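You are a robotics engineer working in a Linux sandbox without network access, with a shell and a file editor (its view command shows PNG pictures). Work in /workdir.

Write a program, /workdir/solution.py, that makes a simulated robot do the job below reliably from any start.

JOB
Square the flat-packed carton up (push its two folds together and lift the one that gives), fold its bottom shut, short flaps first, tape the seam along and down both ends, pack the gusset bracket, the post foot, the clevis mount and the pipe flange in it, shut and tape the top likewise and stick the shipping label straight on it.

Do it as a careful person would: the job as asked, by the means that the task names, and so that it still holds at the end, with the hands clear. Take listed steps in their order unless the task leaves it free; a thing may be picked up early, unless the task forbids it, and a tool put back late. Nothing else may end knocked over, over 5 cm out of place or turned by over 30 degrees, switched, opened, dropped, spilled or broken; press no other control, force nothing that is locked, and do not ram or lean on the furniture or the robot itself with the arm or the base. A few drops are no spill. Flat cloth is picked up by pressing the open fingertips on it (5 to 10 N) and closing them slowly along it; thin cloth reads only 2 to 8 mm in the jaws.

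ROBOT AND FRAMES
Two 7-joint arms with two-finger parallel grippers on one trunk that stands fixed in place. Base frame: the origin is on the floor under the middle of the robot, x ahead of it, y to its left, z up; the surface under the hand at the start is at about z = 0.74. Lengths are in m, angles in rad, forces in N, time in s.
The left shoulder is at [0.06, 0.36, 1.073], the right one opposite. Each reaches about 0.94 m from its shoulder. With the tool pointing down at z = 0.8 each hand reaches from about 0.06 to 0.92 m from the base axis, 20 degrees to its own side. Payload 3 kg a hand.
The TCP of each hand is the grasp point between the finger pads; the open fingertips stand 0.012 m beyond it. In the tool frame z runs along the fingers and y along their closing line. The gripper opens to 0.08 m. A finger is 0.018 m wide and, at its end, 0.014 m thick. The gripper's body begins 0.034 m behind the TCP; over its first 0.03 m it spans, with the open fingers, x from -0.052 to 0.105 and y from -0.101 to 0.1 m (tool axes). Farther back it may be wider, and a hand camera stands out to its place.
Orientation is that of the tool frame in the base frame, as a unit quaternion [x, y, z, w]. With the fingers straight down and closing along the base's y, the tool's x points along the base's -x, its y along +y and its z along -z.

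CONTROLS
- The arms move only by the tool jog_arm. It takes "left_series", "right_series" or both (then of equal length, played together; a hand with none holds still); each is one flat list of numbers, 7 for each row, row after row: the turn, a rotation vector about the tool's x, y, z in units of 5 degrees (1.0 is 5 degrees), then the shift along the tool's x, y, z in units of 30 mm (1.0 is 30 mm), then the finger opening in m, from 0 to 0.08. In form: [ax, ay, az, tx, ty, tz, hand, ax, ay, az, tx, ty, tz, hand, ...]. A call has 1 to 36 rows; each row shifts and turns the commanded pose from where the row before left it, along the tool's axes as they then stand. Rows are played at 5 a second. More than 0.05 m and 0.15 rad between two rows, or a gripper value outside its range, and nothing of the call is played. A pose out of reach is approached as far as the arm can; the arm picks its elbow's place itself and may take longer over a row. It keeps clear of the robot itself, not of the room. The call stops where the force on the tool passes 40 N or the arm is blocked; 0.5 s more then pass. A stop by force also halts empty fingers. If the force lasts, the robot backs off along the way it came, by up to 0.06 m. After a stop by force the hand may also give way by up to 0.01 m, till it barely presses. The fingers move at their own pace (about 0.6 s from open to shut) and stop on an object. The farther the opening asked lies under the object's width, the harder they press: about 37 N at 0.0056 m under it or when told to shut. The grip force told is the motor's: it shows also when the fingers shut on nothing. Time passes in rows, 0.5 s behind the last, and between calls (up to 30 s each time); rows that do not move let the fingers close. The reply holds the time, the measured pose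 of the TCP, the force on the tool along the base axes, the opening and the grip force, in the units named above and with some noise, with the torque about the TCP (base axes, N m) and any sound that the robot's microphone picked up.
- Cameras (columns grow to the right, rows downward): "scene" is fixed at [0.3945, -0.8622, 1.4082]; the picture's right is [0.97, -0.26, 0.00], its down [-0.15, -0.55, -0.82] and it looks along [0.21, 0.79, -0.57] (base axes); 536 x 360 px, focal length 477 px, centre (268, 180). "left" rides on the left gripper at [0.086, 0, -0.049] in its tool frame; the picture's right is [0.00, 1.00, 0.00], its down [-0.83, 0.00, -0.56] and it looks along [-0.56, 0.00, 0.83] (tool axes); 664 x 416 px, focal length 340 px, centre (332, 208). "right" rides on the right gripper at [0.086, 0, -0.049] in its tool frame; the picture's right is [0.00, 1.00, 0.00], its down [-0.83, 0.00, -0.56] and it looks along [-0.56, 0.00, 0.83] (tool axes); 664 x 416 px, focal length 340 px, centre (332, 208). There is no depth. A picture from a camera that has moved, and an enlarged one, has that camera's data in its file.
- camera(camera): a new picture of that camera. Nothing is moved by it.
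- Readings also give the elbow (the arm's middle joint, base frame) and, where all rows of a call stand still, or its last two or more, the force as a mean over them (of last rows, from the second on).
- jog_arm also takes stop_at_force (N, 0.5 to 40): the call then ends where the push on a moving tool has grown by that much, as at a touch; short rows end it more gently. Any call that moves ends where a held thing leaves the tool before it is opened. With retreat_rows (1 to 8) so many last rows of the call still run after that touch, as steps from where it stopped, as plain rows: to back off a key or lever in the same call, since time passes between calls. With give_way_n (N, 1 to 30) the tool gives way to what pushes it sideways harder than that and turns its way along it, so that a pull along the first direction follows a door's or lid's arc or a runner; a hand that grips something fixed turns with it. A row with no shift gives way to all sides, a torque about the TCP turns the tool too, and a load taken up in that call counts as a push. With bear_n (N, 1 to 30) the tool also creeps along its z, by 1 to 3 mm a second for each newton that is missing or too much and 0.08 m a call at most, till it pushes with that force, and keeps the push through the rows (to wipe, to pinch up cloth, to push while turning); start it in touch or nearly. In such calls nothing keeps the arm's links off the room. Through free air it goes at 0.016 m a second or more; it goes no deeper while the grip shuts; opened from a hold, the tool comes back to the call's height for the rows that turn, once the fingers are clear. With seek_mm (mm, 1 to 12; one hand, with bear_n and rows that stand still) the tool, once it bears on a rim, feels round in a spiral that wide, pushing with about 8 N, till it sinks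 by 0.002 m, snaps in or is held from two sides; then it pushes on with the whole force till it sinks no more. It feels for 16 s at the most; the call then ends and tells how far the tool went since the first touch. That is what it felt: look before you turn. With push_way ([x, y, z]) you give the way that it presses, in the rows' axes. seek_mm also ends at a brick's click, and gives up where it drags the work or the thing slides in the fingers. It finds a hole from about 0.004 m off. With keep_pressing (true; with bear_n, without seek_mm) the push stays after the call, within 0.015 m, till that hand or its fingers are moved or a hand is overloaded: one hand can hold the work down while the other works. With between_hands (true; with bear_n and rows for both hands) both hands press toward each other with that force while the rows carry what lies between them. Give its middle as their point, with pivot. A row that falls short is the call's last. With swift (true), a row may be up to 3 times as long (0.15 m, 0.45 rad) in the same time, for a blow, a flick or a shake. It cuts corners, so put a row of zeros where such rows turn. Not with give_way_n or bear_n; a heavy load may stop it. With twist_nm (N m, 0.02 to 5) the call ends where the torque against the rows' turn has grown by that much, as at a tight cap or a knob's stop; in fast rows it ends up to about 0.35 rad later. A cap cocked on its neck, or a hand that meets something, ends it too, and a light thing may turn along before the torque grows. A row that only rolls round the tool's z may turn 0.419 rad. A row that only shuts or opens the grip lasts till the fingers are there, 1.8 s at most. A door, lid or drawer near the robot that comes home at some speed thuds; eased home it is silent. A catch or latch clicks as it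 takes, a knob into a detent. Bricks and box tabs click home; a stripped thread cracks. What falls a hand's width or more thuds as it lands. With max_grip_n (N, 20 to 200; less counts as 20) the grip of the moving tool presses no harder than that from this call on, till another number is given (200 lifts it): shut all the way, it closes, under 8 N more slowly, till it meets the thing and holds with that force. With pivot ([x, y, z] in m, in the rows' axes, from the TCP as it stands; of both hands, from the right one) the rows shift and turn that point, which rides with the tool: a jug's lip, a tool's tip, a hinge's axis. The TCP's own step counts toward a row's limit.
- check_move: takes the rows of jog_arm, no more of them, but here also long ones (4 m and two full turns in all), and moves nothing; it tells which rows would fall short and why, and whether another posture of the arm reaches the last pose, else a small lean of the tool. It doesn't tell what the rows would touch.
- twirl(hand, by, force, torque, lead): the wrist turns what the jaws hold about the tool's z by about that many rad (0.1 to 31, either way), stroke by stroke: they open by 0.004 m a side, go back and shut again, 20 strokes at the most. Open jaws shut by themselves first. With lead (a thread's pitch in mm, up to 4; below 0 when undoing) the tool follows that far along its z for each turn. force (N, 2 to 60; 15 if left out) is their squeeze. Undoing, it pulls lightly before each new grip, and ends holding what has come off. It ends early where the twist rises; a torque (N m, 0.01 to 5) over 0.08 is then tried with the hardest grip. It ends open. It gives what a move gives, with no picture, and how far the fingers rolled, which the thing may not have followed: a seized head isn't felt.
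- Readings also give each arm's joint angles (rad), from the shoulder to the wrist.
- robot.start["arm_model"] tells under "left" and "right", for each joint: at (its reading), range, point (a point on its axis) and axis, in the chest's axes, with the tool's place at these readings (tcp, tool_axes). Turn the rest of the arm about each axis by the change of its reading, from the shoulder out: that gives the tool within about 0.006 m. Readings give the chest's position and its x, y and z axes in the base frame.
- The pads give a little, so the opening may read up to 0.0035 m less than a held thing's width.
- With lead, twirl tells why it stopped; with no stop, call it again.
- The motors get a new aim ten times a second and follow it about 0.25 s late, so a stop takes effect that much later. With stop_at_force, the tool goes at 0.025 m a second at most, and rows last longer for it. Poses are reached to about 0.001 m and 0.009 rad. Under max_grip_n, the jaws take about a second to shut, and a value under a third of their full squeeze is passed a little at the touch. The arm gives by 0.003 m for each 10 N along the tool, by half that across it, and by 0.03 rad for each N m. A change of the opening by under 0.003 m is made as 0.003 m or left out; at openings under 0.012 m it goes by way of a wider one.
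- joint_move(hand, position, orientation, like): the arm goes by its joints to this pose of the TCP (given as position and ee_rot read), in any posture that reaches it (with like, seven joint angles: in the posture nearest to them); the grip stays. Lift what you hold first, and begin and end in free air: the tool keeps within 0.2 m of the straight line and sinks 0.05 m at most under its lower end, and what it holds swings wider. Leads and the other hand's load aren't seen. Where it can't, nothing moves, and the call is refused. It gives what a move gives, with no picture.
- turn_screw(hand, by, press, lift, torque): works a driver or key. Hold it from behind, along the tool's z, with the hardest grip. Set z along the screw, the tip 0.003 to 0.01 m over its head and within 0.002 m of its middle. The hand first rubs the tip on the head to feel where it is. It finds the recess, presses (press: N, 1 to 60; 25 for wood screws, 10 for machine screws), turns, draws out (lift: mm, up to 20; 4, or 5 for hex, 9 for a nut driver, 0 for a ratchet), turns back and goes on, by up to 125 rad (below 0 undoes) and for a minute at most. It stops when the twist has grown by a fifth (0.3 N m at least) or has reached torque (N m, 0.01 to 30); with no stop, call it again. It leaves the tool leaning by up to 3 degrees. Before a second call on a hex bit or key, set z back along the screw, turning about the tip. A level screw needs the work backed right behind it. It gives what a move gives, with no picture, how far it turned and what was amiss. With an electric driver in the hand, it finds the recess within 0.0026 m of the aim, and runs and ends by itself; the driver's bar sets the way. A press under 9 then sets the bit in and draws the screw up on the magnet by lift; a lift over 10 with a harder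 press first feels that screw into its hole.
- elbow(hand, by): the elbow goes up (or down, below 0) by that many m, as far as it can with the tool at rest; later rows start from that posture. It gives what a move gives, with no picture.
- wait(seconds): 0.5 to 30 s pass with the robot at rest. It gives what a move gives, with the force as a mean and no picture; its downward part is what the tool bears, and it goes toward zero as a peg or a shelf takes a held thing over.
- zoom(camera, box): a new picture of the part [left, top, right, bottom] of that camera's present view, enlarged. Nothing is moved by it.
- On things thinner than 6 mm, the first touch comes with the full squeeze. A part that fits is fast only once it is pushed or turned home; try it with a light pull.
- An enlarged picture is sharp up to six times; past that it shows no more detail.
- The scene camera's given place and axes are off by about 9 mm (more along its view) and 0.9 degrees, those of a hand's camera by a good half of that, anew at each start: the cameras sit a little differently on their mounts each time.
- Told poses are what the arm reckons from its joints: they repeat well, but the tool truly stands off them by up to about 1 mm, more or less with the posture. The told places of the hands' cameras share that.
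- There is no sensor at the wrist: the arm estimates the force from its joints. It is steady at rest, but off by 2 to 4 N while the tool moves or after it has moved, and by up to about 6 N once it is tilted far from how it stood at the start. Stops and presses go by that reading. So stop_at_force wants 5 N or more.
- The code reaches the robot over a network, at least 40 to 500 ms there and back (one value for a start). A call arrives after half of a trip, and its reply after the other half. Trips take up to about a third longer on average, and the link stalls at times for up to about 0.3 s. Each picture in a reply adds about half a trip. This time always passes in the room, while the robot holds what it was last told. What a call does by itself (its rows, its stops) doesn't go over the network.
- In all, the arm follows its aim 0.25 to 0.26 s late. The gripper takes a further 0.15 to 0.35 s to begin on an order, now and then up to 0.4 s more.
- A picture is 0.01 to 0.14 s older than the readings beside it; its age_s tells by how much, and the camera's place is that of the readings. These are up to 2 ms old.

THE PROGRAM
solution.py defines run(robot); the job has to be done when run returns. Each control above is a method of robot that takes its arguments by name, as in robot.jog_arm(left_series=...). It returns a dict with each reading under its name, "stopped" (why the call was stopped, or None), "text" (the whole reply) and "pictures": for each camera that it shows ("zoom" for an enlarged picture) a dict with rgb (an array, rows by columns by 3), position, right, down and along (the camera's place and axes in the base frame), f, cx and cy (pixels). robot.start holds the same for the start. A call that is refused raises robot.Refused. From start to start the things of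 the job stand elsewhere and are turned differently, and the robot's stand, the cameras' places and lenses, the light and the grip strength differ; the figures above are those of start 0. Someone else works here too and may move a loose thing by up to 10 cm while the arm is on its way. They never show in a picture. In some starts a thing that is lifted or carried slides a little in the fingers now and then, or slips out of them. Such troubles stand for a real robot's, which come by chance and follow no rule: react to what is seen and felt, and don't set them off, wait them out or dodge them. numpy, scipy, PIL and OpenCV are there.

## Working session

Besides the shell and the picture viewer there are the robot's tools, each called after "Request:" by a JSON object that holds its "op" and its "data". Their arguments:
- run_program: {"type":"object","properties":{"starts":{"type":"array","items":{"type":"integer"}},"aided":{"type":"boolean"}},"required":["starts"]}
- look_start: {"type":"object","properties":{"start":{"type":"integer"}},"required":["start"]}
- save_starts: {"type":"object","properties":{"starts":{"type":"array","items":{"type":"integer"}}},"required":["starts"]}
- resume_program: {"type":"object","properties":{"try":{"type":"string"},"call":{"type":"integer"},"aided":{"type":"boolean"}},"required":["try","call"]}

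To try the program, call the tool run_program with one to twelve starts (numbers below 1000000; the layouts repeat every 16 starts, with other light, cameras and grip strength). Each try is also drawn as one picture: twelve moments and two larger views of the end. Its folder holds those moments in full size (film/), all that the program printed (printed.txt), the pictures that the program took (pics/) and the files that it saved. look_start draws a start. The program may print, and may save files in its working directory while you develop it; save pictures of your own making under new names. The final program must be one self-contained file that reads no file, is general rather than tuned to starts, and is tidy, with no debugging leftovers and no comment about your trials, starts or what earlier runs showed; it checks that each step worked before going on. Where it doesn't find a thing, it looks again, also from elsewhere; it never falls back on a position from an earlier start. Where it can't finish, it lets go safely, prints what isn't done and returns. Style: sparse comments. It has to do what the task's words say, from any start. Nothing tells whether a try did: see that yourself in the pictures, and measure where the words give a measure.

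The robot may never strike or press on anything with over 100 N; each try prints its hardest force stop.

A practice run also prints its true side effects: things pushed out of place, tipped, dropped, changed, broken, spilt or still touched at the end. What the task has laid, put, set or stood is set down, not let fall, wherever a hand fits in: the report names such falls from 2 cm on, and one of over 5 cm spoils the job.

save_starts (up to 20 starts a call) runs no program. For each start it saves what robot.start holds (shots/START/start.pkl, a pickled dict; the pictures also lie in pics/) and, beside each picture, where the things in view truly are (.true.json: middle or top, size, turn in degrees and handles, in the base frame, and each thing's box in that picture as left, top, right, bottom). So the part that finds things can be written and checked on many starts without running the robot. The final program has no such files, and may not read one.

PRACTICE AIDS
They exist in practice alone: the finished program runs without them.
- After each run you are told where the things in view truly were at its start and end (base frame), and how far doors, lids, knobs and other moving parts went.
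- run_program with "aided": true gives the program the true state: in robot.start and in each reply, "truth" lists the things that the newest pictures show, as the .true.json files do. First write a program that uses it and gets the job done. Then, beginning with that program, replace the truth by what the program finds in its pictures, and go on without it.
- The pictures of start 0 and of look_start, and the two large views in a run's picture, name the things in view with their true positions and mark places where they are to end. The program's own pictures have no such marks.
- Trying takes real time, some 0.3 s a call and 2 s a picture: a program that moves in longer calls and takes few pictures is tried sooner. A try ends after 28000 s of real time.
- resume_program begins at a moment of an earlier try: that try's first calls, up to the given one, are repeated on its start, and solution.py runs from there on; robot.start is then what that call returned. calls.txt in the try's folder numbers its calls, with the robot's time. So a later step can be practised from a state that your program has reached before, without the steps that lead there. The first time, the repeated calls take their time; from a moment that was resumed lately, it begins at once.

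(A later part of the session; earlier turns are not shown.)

Request:
{"op": "run_program", "data": {"starts": [0,1,2,3,4,5,6,7], "aided": true}}

```text
start 0: the program ran to its end; ended at 80 s after 60 calls; force stops 0; side effects: none; picture: runs/047_start0/film.png
truly, at the start (base frame, m): flat-packed carton middle [0.654, -0.143, 0.742], turned -102.0 degrees; gusset bracket middle [0.476, -0.092, 0.759], turned 95.0 degrees; flat-packed carton inside top [0.611, -0.134, 0.818], turned -102.0 degrees; post foot middle [0.454, 0.173, 0.759], turned -78.0 degrees; clevis mount middle [0.464, 0.054, 0.759], turned 125.0 degrees; pipe flange middle [0.566, 0.156, 0.758], turned 127.0 degrees; shipping label middle [0.7, 0.06, 0.815], turned -90.0 degrees; flat-packed carton back wall middle [0.623, -0.29, 0.751], turned to 178.0 degrees (shut 90.0, open 0.0); flat-packed carton right wall middle [0.617, -0.319, 0.744], turned to 2.0 degrees (shut 90.0, open 0.0); flat-packed carton back top flap middle [0.71, -0.308, 0.751], turned to 0.0 degrees (shut 90.0, open 0.0); flat-packed carton back bottom flap middle [0.536, -0.271, 0.751], turned to 0.0 degrees (shut 90.0, open 0.0); flat-packed carton right top flap middle [0.7, -0.337, 0.744], turned to -0.0 degrees (shut 90.0, open 0.0); flat-packed carton right bottom flap middle [0.534, -0.302, 0.744], turned to -0.0 degrees (shut 90.0, open 0.0); small crate middle [0.66, 0.33, 0.777], turned 1.0 degrees; flat-packed carton left wall middle [0.66, -0.114, 0.748], turned to 2.0 degrees (shut 90.0, open 0.0); flat-packed carton front top flap middle [0.741, -0.162, 0.742], turned to 0.0 degrees (shut 90.0, open 0.0)
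truly, at the end (base frame, m): flat-packed carton middle [0.654, -0.143, 0.742], turned -102.0 degrees; gusset bracket middle [0.476, -0.092, 0.759], turned 95.0 degrees; flat-packed carton inside top [0.611, -0.134, 0.818], turned -102.0 degrees; post foot middle [0.454, 0.173, 0.759], turned -78.0 degrees; clevis mount middle [0.464, 0.054, 0.759], turned 125.0 degrees; pipe flange middle [0.566, 0.156, 0.758], turned 127.0 degrees; shipping label middle [0.7, 0.06, 0.815], turned -90.0 degrees; small crate middle [0.66, 0.33, 0.777], turned 1.0 degrees; label feeder middle [0.726, 0.06, 0.777], turned -90.0 degrees; red tape gun middle [0.613, -0.573, 0.769], turned 5.0 degrees
truly, parts that move: flat-packed carton back wall turns from 90 (shut) to 0 (open) degrees: 178 at the start, 178 to 178 on the way, 178 at the end; flat-packed carton right wall turns from 90 (shut) to 0 (open) degrees: 2 at the start, 2 to 2 on the way, 2 at the end; flat-packed carton back top flap turns from 90 (shut) to 0 (open) degrees: 0 at the start, 0 to 0 on the way, 0 at the end; flat-packed carton back bottom flap turns from 90 (shut) to 0 (open) degrees: 0 at the start, 0 to 0 on the way, 0 at the end; flat-packed carton right top flap turns from 90 (shut) to 0 (open) degrees: -0 at the start, -0 to -0 on the way, -0 at the end; flat-packed carton right bottom flap turns from 90 (shut) to 0 (open) degrees: -0 at the start, -0 to -0 on the way, -0 at the end; flat-packed carton left wall turns from 90 (shut) to 0 (open) degrees: 2 at the start, 2 to 2 on the way, 2 at the end; flat-packed carton front top flap turns from 90 (shut) to 0 (open) degrees: 0 at the start, 0 to 0 on the way, 0 at the end
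carton [ 0.638 -0.216  0.742] -102.0

start 1: the program ran to its end; ended at 88 s after 60 calls; force stops 0; side effects: none; picture: runs/047_start1/film.png
truly, at the start (base frame, m): flat-packed carton middle [0.672, -0.034, 0.742], turned -107.0 degrees; gusset bracket middle [0.438, 0.126, 0.759], turned -109.0 degrees; flat-packed carton inside top [0.63, -0.021, 0.818], turned -107.0 degrees; post foot middle [0.491, 0.256, 0.759], turned -90.0 degrees; clevis mount middle [0.549, 0.155, 0.759], turned -163.0 degrees; pipe flange middle [0.582, 0.275, 0.758], turned -107.0 degrees; shipping label middle [0.684, 0.221, 0.815], turned -109.0 degrees; flat-packed carton back bottom flap middle [0.544, -0.152, 0.751], turned to 0.0 degrees (shut 90.0, open 0.0); small crate middle [0.66, 0.43, 0.777], turned 1.0 degrees; flat-packed carton right bottom flap middle [0.539, -0.182, 0.744], turned to -0.0 degrees (shut 90.0, open 0.0); flat-packed carton front bottom flap middle [0.587, -0.008, 0.742], turned to 0.0 degrees (shut 90.0, open 0.0); flat-packed carton left bottom flap middle [0.6, 0.019, 0.748], turned to 0.0 degrees (shut 90.0, open 0.0); flat-packed carton back wall middle [0.629, -0.178, 0.751], turned to 178.0 degrees (shut 90.0, open 0.0); flat-packed carton right wall middle [0.62, -0.207, 0.744], turned to 2.0 degrees (shut 90.0, open 0.0); flat-packed carton left wall middle [0.681, -0.005, 0.748], turned to 2.0 degrees (shut 90.0, open 0.0); label feeder middle [0.708, 0.213, 0.777], turned -109.0 degrees
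truly, at the end (base frame, m): flat-packed carton middle [0.672, -0.034, 0.742], turned -107.0 degrees; gusset bracket middle [0.438, 0.126, 0.759], turned -109.0 degrees; flat-packed carton inside top [0.63, -0.021, 0.818], turned -107.0 degrees; post foot middle [0.491, 0.256, 0.759], turned -90.0 degrees; clevis mount middle [0.549, 0.155, 0.759], turned -163.0 degrees; pipe flange middle [0.582, 0.275, 0.758], turned -107.0 degrees; shipping label middle [0.684, 0.221, 0.815], turned -109.0 degrees; label feeder middle [0.708, 0.213, 0.777], turned -109.0 degrees; small crate middle [0.66, 0.43, 0.777], turned 1.0 degrees; flat-packed carton left bottom flap middle [0.6, 0.019, 0.748], turned to 0.0 degrees (shut 90.0, open 0.0); flat-packed carton front bottom flap middle [0.587, -0.008, 0.742], turned to 0.0 degrees (shut 90.0, open 0.0); flat-packed carton left wall middle [0.681, -0.005, 0.748], turned to 2.0 degrees (shut 90.0, open 0.0)
truly, parts that move: flat-packed carton back bottom flap turns from 90 (shut) to 0 (open) degrees: 0 at the start, 0 to 0 on the way, 0 at the end; flat-packed carton right bottom flap turns from 90 (shut) to 0 (open) degrees: -0 at the start, -0 to -0 on the way, -0 at the end; flat-packed carton front bottom flap turns from 90 (shut) to 0 (open) degrees: 0 at the start, 0 to 0 on the way, 0 at the end; flat-packed carton left bottom flap turns from 90 (shut) to 0 (open) degrees: 0 at the start, 0 to 0 on the way, 0 at the end; flat-packed carton back wall turns from 90 (shut) to 0 (open) degrees: 178 at the start, 178 to 178 on the way, 178 at the end; flat-packed carton right wall turns from 90 (shut) to 0 (open) degrees: 2 at the start, 2 to 2 on the way, 2 at the end; flat-packed carton left wall turns from 90 (shut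) to 0 (open) degrees: 2 at the start, 2 to 2 on the way, 2 at the end; flat-packed carton back top flap turns from 90 (shut) to 0 (open) degrees: 0 at the start, 0 to 0 on the way, 0 at the end
carton [ 0.65  -0.106  0.742] -107.0

start 2: the program ran to its end; ended at 81 s after 60 calls; force stops 0; side effects: none; picture: runs/047_start2/film.png
truly, at the start (base frame, m): flat-packed carton middle [0.728, -0.143, 0.742], turned -98.0 degrees; gusset bracket middle [0.659, 0.039, 0.759], turned -94.0 degrees; flat-packed carton inside top [0.684, -0.137, 0.818], turned -98.0 degrees; post foot middle [0.636, 0.136, 0.759], turned -84.0 degrees; clevis mount middle [0.77, 0.068, 0.759], turned 177.0 degrees; pipe flange middle [0.744, 0.152, 0.758], turned -90.0 degrees; shipping label middle [0.881, 0.11, 0.815], turned -74.0 degrees; flat-packed carton back bottom flap middle [0.618, -0.279, 0.751], turned to 0.0 degrees (shut 90.0, open 0.0); flat-packed carton right bottom flap middle [0.617, -0.309, 0.744], turned to -0.0 degrees (shut 90.0, open 0.0); flat-packed carton front bottom flap middle [0.64, -0.13, 0.742], turned to 0.0 degrees (shut 90.0, open 0.0); flat-packed carton left bottom flap middle [0.648, -0.101, 0.748], turned to 0.0 degrees (shut 90.0, open 0.0); flat-packed carton back wall middle [0.706, -0.292, 0.751], turned to 178.0 degrees (shut 90.0, open 0.0); flat-packed carton left wall middle [0.732, -0.113, 0.748], turned to 2.0 degrees (shut 90.0, open 0.0); small crate middle [0.81, 0.38, 0.777], turned 1.0 degrees; flat-packed carton back top flap middle [0.794, -0.304, 0.751], turned to 0.0 degrees (shut 90.0, open 0.0); flat-packed carton front top flap middle [0.816, -0.156, 0.742], turned to 0.0 degrees (shut 90.0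, open 0.0)
truly, at the end (base frame, m): flat-packed carton middle [0.728, -0.143, 0.742], turned -98.0 degrees; gusset bracket middle [0.659, 0.039, 0.759], turned -94.0 degrees; flat-packed carton inside top [0.684, -0.137, 0.818], turned -98.0 degrees; post foot middle [0.636, 0.136, 0.759], turned -84.0 degrees; clevis mount middle [0.77, 0.068, 0.759], turned 177.0 degrees; pipe flange middle [0.744, 0.152, 0.758], turned -90.0 degrees; shipping label middle [0.881, 0.11, 0.815], turned -74.0 degrees; small crate middle [0.81, 0.38, 0.777], turned 1.0 degrees
truly, parts that move: flat-packed carton back bottom flap turns from 90 (shut) to 0 (open) degrees: 0 at the start, 0 to 0 on the way, 0 at the end; flat-packed carton right bottom flap turns from 90 (shut) to 0 (open) degrees: -0 at the start, -0 to -0 on the way, -0 at the end; flat-packed carton front bottom flap turns from 90 (shut) to 0 (open) degrees: 0 at the start, 0 to 0 on the way, 0 at the end; flat-packed carton left bottom flap turns from 90 (shut) to 0 (open) degrees: 0 at the start, 0 to 0 on the way, 0 at the end; flat-packed carton back wall turns from 90 (shut) to 0 (open) degrees: 178 at the start, 178 to 178 on the way, 178 at the end; flat-packed carton left wall turns from 90 (shut) to 0 (open) degrees: 2 at the start, 2 to 2 on the way, 2 at the end; flat-packed carton back top flap turns from 90 (shut) to 0 (open) degrees: 0 at the start, 0 to 0 on the way, 0 at the end; flat-packed carton front top flap turns from 90 (shut) to 0 (open) degrees: 0 at the start, 0 to 0 on the way, 0 at the end
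carton [ 0.718 -0.217  0.742] -98.0

start 3: the program ran to its end; ended at 79 s after 60 calls; force stops 0; side effects: none; picture: runs/047_start3/film.png
truly, at the start (base frame, m): flat-packed carton middle [0.69, -0.175, 0.742], turned -90.0 degrees; gusset bracket middle [0.562, -0.014, 0.759], turned 142.0 degrees; flat-packed carton inside top [0.645, -0.175, 0.818], turned -90.0 degrees; post foot middle [0.532, 0.078, 0.759], turned -94.0 degrees; clevis mount middle [0.701, 0.037, 0.759], turned 71.0 degrees; pipe flange middle [0.702, 0.151, 0.758], turned 138.0 degrees; shipping label middle [0.8, 0.06, 0.815], turned -90.0 degrees; flat-packed carton front bottom flap middle [0.601, -0.175, 0.742], turned to 0.0 degrees (shut 90.0, open 0.0); flat-packed carton left bottom flap middle [0.605, -0.145, 0.748], turned to 0.0 degrees (shut 90.0, open 0.0); flat-packed carton back bottom flap middle [0.601, -0.325, 0.751], turned to 0.0 degrees (shut 90.0, open 0.0); flat-packed carton right bottom flap middle [0.605, -0.355, 0.744], turned to -0.0 degrees (shut 90.0, open 0.0); flat-packed carton left wall middle [0.69, -0.145, 0.748], turned to 2.0 degrees (shut 90.0, open 0.0); small crate middle [0.76, 0.33, 0.777], turned 1.0 degrees; label feeder middle [0.826, 0.06, 0.777], turned -90.0 degrees; flat-packed carton back wall middle [0.69, -0.325, 0.751], turned to 178.0 degrees (shut 90.0, open 0.0); flat-packed carton right wall middle [0.69, -0.355, 0.744], turned to 2.0 degrees (shut 90.0, open 0.0)
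truly, at the end (base frame, m): flat-packed carton middle [0.69, -0.175, 0.742], turned -90.0 degrees; gusset bracket middle [0.562, -0.014, 0.759], turned 142.0 degrees; flat-packed carton inside top [0.645, -0.175, 0.818], turned -90.0 degrees; post foot middle [0.532, 0.078, 0.759], turned -94.0 degrees; clevis mount middle [0.701, 0.037, 0.759], turned 71.0 degrees; pipe flange middle [0.702, 0.151, 0.758], turned 138.0 degrees; shipping label middle [0.8, 0.06, 0.815], turned -90.0 degrees; small crate middle [0.76, 0.33, 0.777], turned 1.0 degrees; label feeder middle [0.826, 0.06, 0.777], turned -90.0 degrees
truly, parts that move: flat-packed carton front bottom flap turns from 90 (shut) to 0 (open) degrees: 0 at the start, 0 to 0 on the way, 0 at the end; flat-packed carton left bottom flap turns from 90 (shut) to 0 (open) degrees: 0 at the start, 0 to 0 on the way, 0 at the end; flat-packed carton back bottom flap turns from 90 (shut) to 0 (open) degrees: 0 at the start, 0 to 0 on the way, 0 at the end; flat-packed carton right bottom flap turns from 90 (shut) to 0 (open) degrees: -0 at the start, -0 to -0 on the way, -0 at the end; flat-packed carton left wall turns from 90 (shut) to 0 (open) degrees: 2 at the start, 2 to 2 on the way, 2 at the end; flat-packed carton back wall turns from 90 (shut) to 0 (open) degrees: 178 at the start, 178 to 178 on the way, 178 at the end; flat-packed carton right wall turns from 90 (shut) to 0 (open) degrees: 2 at the start, 2 to 2 on the way, 2 at the end; flat-packed carton left top flap turns from 90 (shut) to 0 (open) degrees: 0 at the start, 0 to 0 on the way, 0 at the end
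carton [ 0.69  -0.25   0.742] -90.0

start 4: the program ran to its end; ended at 80 s after 60 calls; force stops 0; side effects: none; picture: runs/047_start4/film.png
truly, at the start (base frame, m): flat-packed carton middle [0.64, -0.175, 0.742], turned -90.0 degrees; gusset bracket middle [0.53, 0.03, 0.759], turned -82.0 degrees; flat-packed carton inside top [0.595, -0.175, 0.818], turned -90.0 degrees; post foot middle [0.493, 0.117, 0.759], turned 104.0 degrees; clevis mount middle [0.632, -0.028, 0.759], turned 145.0 degrees; pipe flange middle [0.615, 0.126, 0.758], turned -143.0 degrees; shipping label middle [0.75, 0.06, 0.815], turned -90.0 degrees; flat-packed carton back bottom flap middle [0.551, -0.325, 0.751], turned to 0.0 degrees (shut 90.0, open 0.0); flat-packed carton right bottom flap middle [0.555, -0.355, 0.744], turned to -0.0 degrees (shut 90.0, open 0.0); flat-packed carton back wall middle [0.64, -0.325, 0.751], turned to 178.0 degrees (shut 90.0, open 0.0); flat-packed carton front bottom flap middle [0.551, -0.175, 0.742], turned to 0.0 degrees (shut 90.0, open 0.0); flat-packed carton right wall middle [0.64, -0.355, 0.744], turned to 2.0 degrees (shut 90.0, open 0.0); flat-packed carton left bottom flap middle [0.555, -0.145, 0.748], turned to 0.0 degrees (shut 90.0, open 0.0); flat-packed carton left wall middle [0.64, -0.145, 0.748], turned to 2.0 degrees (shut 90.0, open 0.0); flat-packed carton back top flap middle [0.729, -0.325, 0.751], turned to 0.0 degrees (shut 90.0, open 0.0); flat-packed carton right top flap middle [0.725, -0.355, 0.744], turned to -0.0 degrees (shut 90.0, open 0.0)
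truly, at the end (base frame, m): flat-packed carton middle [0.64, -0.175, 0.742], turned -90.0 degrees; gusset bracket middle [0.53, 0.03, 0.759], turned -82.0 degrees; flat-packed carton inside top [0.595, -0.175, 0.818], turned -90.0 degrees; post foot middle [0.493, 0.117, 0.759], turned 104.0 degrees; clevis mount middle [0.632, -0.028, 0.759], turned 145.0 degrees; pipe flange middle [0.615, 0.126, 0.758], turned -143.0 degrees; shipping label middle [0.75, 0.06, 0.815], turned -90.0 degrees; small crate middle [0.71, 0.33, 0.777], turned 1.0 degrees; label feeder middle [0.776, 0.06, 0.777], turned -90.0 degrees
truly, parts that move: flat-packed carton back bottom flap turns from 90 (shut) to 0 (open) degrees: 0 at the start, 0 to 0 on the way, 0 at the end; flat-packed carton right bottom flap turns from 90 (shut) to 0 (open) degrees: -0 at the start, -0 to -0 on the way, -0 at the end; flat-packed carton back wall turns from 90 (shut) to 0 (open) degrees: 178 at the start, 178 to 178 on the way, 178 at the end; flat-packed carton front bottom flap turns from 90 (shut) to 0 (open) degrees: 0 at the start, 0 to 0 on the way, 0 at the end; flat-packed carton right wall turns from 90 (shut) to 0 (open) degrees: 2 at the start, 2 to 2 on the way, 2 at the end; flat-packed carton left bottom flap turns from 90 (shut) to 0 (open) degrees: 0 at the start, 0 to 0 on the way, 0 at the end; flat-packed carton left wall turns from 90 (shut) to 0 (open) degrees: 2 at the start, 2 to 2 on the way, 2 at the end; flat-packed carton back top flap turns from 90 (shut) to 0 (open) degrees: 0 at the start, 0 to 0 on the way, 0 at the end
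carton [ 0.64  -0.25   0.742] -90.0

start 5: the program ran to its end; ended at 79 s after 60 calls; force stops 0; side effects: none; picture: runs/047_start5/film.png
truly, at the start (base frame, m): flat-packed carton middle [0.608, -0.165, 0.742], turned -91.0 degrees; gusset bracket middle [0.487, 0.012, 0.759], turned 154.0 degrees; flat-packed carton inside top [0.563, -0.164, 0.818], turned -91.0 degrees; post foot middle [0.556, 0.195, 0.759], turned -58.0 degrees; clevis mount middle [0.679, 0.214, 0.759], turned -8.0 degrees; pipe flange middle [0.575, 0.102, 0.758], turned -161.0 degrees; shipping label middle [0.7, 0.11, 0.815], turned -90.0 degrees; flat-packed carton left wall middle [0.608, -0.134, 0.748], turned to 2.0 degrees (shut 90.0, open 0.0); flat-packed carton left top flap middle [0.693, -0.135, 0.748], turned to 0.0 degrees (shut 90.0, open 0.0); flat-packed carton front top flap middle [0.697, -0.166, 0.742], turned to 0.0 degrees (shut 90.0, open 0.0); small crate middle [0.66, 0.38, 0.777], turned 1.0 degrees; flat-packed carton left bottom flap middle [0.523, -0.134, 0.748], turned to 0.0 degrees (shut 90.0, open 0.0); flat-packed carton back wall middle [0.606, -0.314, 0.751], turned to 178.0 degrees (shut 90.0, open 0.0); flat-packed carton front bottom flap middle [0.519, -0.164, 0.742], turned to 0.0 degrees (shut 90.0, open 0.0); flat-packed carton back top flap middle [0.695, -0.315, 0.751], turned to 0.0 degrees (shut 90.0, open 0.0); label feeder middle [0.726, 0.11, 0.777], turned -90.0 degrees
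truly, at the end (base frame, m): flat-packed carton middle [0.608, -0.165, 0.742], turned -91.0 degrees; gusset bracket middle [0.487, 0.012, 0.759], turned 154.0 degrees; flat-packed carton inside top [0.563, -0.164, 0.818], turned -91.0 degrees; post foot middle [0.556, 0.195, 0.759], turned -58.0 degrees; clevis mount middle [0.679, 0.214, 0.759], turned -8.0 degrees; pipe flange middle [0.575, 0.102, 0.758], turned -161.0 degrees; shipping label middle [0.7, 0.11, 0.815], turned -90.0 degrees; label feeder middle [0.726, 0.11, 0.777], turned -90.0 degrees; small crate middle [0.66, 0.38, 0.777], turned 1.0 degrees; red tape gun middle [0.614, -0.523, 0.769], turned 5.0 degrees
truly, parts that move: flat-packed carton left wall turns from 90 (shut) to 0 (open) degrees: 2 at the start, 2 to 2 on the way, 2 at the end; flat-packed carton left top flap turns from 90 (shut) to 0 (open) degrees: 0 at the start, 0 to 0 on the way, 0 at the end; flat-packed carton front top flap turns from 90 (shut) to 0 (open) degrees: 0 at the start, 0 to 0 on the way, 0 at the end; flat-packed carton left bottom flap turns from 90 (shut) to 0 (open) degrees: 0 at the start, 0 to 0 on the way, 0 at the end; flat-packed carton back wall turns from 90 (shut) to 0 (open) degrees: 178 at the start, 178 to 178 on the way, 178 at the end; flat-packed carton front bottom flap turns from 90 (shut) to 0 (open) degrees: 0 at the start, 0 to 0 on the way, 0 at the end; flat-packed carton back top flap turns from 90 (shut) to 0 (open) degrees: 0 at the start, 0 to 0 on the way, 0 at the end; flat-packed carton back bottom flap turns from 90 (shut) to 0 (open) degrees: 0 at the start, 0 to 0 on the way, 0 at the end
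carton [ 0.607 -0.24   0.742] -91.0

start 6: the program ran to its end; ended at 89 s after 60 calls; force stops 0; side effects: none; picture: runs/047_start6/film.png
truly, at the start (base frame, m): flat-packed carton middle [0.698, -0.266, 0.742], turned -92.0 degrees; gusset bracket middle [0.568, -0.095, 0.759], turned -64.0 degrees; flat-packed carton inside top [0.654, -0.264, 0.818], turned -92.0 degrees; post foot middle [0.543, 0.14, 0.759], turned 73.0 degrees; clevis mount middle [0.675, -0.034, 0.759], turned 133.0 degrees; pipe flange middle [0.665, 0.134, 0.758], turned -115.0 degrees; shipping label middle [0.783, 0.034, 0.815], turned -94.0 degrees; flat-packed carton front bottom flap middle [0.61, -0.263, 0.742], turned to 0.0 degrees (shut 90.0, open 0.0); flat-packed carton left bottom flap middle [0.615, -0.233, 0.748], turned to 0.0 degrees (shut 90.0, open 0.0); flat-packed carton back bottom flap middle [0.605, -0.412, 0.751], turned to 0.0 degrees (shut 90.0, open 0.0); flat-packed carton left wall middle [0.699, -0.236, 0.748], turned to 2.0 degrees (shut 90.0, open 0.0); flat-packed carton back wall middle [0.693, -0.415, 0.751], turned to 178.0 degrees (shut 90.0, open 0.0); small crate middle [0.76, 0.33, 0.777], turned 1.0 degrees; flat-packed carton left top flap middle [0.784, -0.238, 0.748], turned to 0.0 degrees (shut 90.0, open 0.0); flat-packed carton front top flap middle [0.787, -0.269, 0.742], turned to 0.0 degrees (shut 90.0, open 0.0); flat-packed carton back top flap middle [0.782, -0.418, 0.751], turned to 0.0 degrees (shut 90.0, open 0.0)
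truly, at the end (base frame, m): flat-packed carton middle [0.698, -0.266, 0.742], turned -92.0 degrees; gusset bracket middle [0.568, -0.095, 0.759], turned -64.0 degrees; flat-packed carton inside top [0.654, -0.264, 0.818], turned -92.0 degrees; post foot middle [0.543, 0.14, 0.759], turned 73.0 degrees; clevis mount middle [0.675, -0.034, 0.759], turned 133.0 degrees; pipe flange middle [0.665, 0.134, 0.758], turned -115.0 degrees; shipping label middle [0.783, 0.034, 0.815], turned -94.0 degrees; small crate middle [0.76, 0.33, 0.777], turned 1.0 degrees; label feeder middle [0.809, 0.032, 0.777], turned -94.0 degrees
truly, parts that move: flat-packed carton front bottom flap turns from 90 (shut) to 0 (open) degrees: 0 at the start, 0 to 0 on the way, 0 at the end; flat-packed carton left bottom flap turns from 90 (shut) to 0 (open) degrees: 0 at the start, 0 to 0 on the way, 0 at the end; flat-packed carton back bottom flap turns from 90 (shut) to 0 (open) degrees: 0 at the start, 0 to 0 on the way, 0 at the end; flat-packed carton left wall turns from 90 (shut) to 0 (open) degrees: 2 at the start, 2 to 2 on the way, 2 at the end; flat-packed carton back wall turns from 90 (shut) to 0 (open) degrees: 178 at the start, 178 to 178 on the way, 178 at the end; flat-packed carton left top flap turns from 90 (shut) to 0 (open) degrees: 0 at the start, 0 to 0 on the way, 0 at the end; flat-packed carton front top flap turns from 90 (shut) to 0 (open) degrees: 0 at the start, 0 to 0 on the way, 0 at the end; flat-packed carton back top flap turns from 90 (shut) to 0 (open) degrees: 0 at the start, 0 to 0 on the way, 0 at the end
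carton [ 0.695 -0.341  0.742] -92.0

start 7: the program ran to its end; ended at 89 s after 60 calls; force stops 0; side effects: none; picture: runs/047_start7/film.png
truly, at the start (base frame, m): flat-packed carton middle [0.703, -0.189, 0.742], turned -81.0 degrees; gusset bracket middle [0.591, 0.071, 0.759], turned 156.0 degrees; flat-packed carton inside top [0.659, -0.197, 0.818], turned -81.0 degrees; post foot middle [0.599, 0.184, 0.759], turned 151.0 degrees; clevis mount middle [0.724, 0.068, 0.759], turned 155.0 degrees; pipe flange middle [0.713, 0.153, 0.758], turned 149.0 degrees; shipping label middle [0.85, 0.06, 0.815], turned -90.0 degrees; flat-packed carton left bottom flap middle [0.614, -0.174, 0.748], turned to 0.0 degrees (shut 90.0, open 0.0); flat-packed carton front bottom flap middle [0.615, -0.204, 0.742], turned to 0.0 degrees (shut 90.0, open 0.0); flat-packed carton left wall middle [0.698, -0.16, 0.748], turned to 2.0 degrees (shut 90.0, open 0.0); flat-packed carton back bottom flap middle [0.64, -0.352, 0.751], turned to 0.0 degrees (shut 90.0, open 0.0); flat-packed carton back wall middle [0.727, -0.337, 0.751], turned to 178.0 degrees (shut 90.0, open 0.0); flat-packed carton left top flap middle [0.781, -0.146, 0.748], turned to 0.0 degrees (shut 90.0, open 0.0); flat-packed carton front top flap middle [0.79, -0.175, 0.742], turned to 0.0 degrees (shut 90.0, open 0.0); flat-packed carton back top flap middle [0.815, -0.322, 0.751], turned to 0.0 degrees (shut 90.0, open 0.0); small crate middle [0.81, 0.33, 0.777], turned 1.0 degrees
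truly, at the end (base frame, m): flat-packed carton middle [0.703, -0.189, 0.742], turned -81.0 degrees; gusset bracket middle [0.591, 0.071, 0.759], turned 156.0 degrees; flat-packed carton inside top [0.659, -0.197, 0.818], turned -81.0 degrees; post foot middle [0.599, 0.184, 0.759], turned 151.0 degrees; clevis mount middle [0.724, 0.068, 0.759], turned 155.0 degrees; pipe flange middle [0.713, 0.153, 0.758], turned 149.0 degrees; shipping label middle [0.85, 0.06, 0.815], turned -90.0 degrees; small crate middle [0.81, 0.33, 0.777], turned 1.0 degrees
truly, parts that move: flat-packed carton left bottom flap turns from 90 (shut) to 0 (open) degrees: 0 at the start, 0 to 0 on the way, 0 at the end; flat-packed carton front bottom flap turns from 90 (shut) to 0 (open) degrees: 0 at the start, 0 to 0 on the way, 0 at the end; flat-packed carton left wall turns from 90 (shut) to 0 (open) degrees: 2 at the start, 2 to 2 on the way, 2 at the end; flat-packed carton back bottom flap turns from 90 (shut) to 0 (open) degrees: 0 at the start, 0 to 0 on the way, 0 at the end; flat-packed carton back wall turns from 90 (shut) to 0 (open) degrees: 178 at the start, 178 to 178 on the way, 178 at the end; flat-packed carton left top flap turns from 90 (shut) to 0 (open) degrees: 0 at the start, 0 to 0 on the way, 0 at the end; flat-packed carton front top flap turns from 90 (shut) to 0 (open) degrees: 0 at the start, 0 to 0 on the way, 0 at the end; flat-packed carton back top flap turns from 90 (shut) to 0 (open) degrees: 0 at the start, 0 to 0 on the way, 0 at the end
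carton [ 0.715 -0.263  0.742] -81.0
```

```bash
cd /workdir; ls runs/047_start0
```

```text
calls.txt
film
film.png
pics
printed.txt
solution.py
survey.pkl
```

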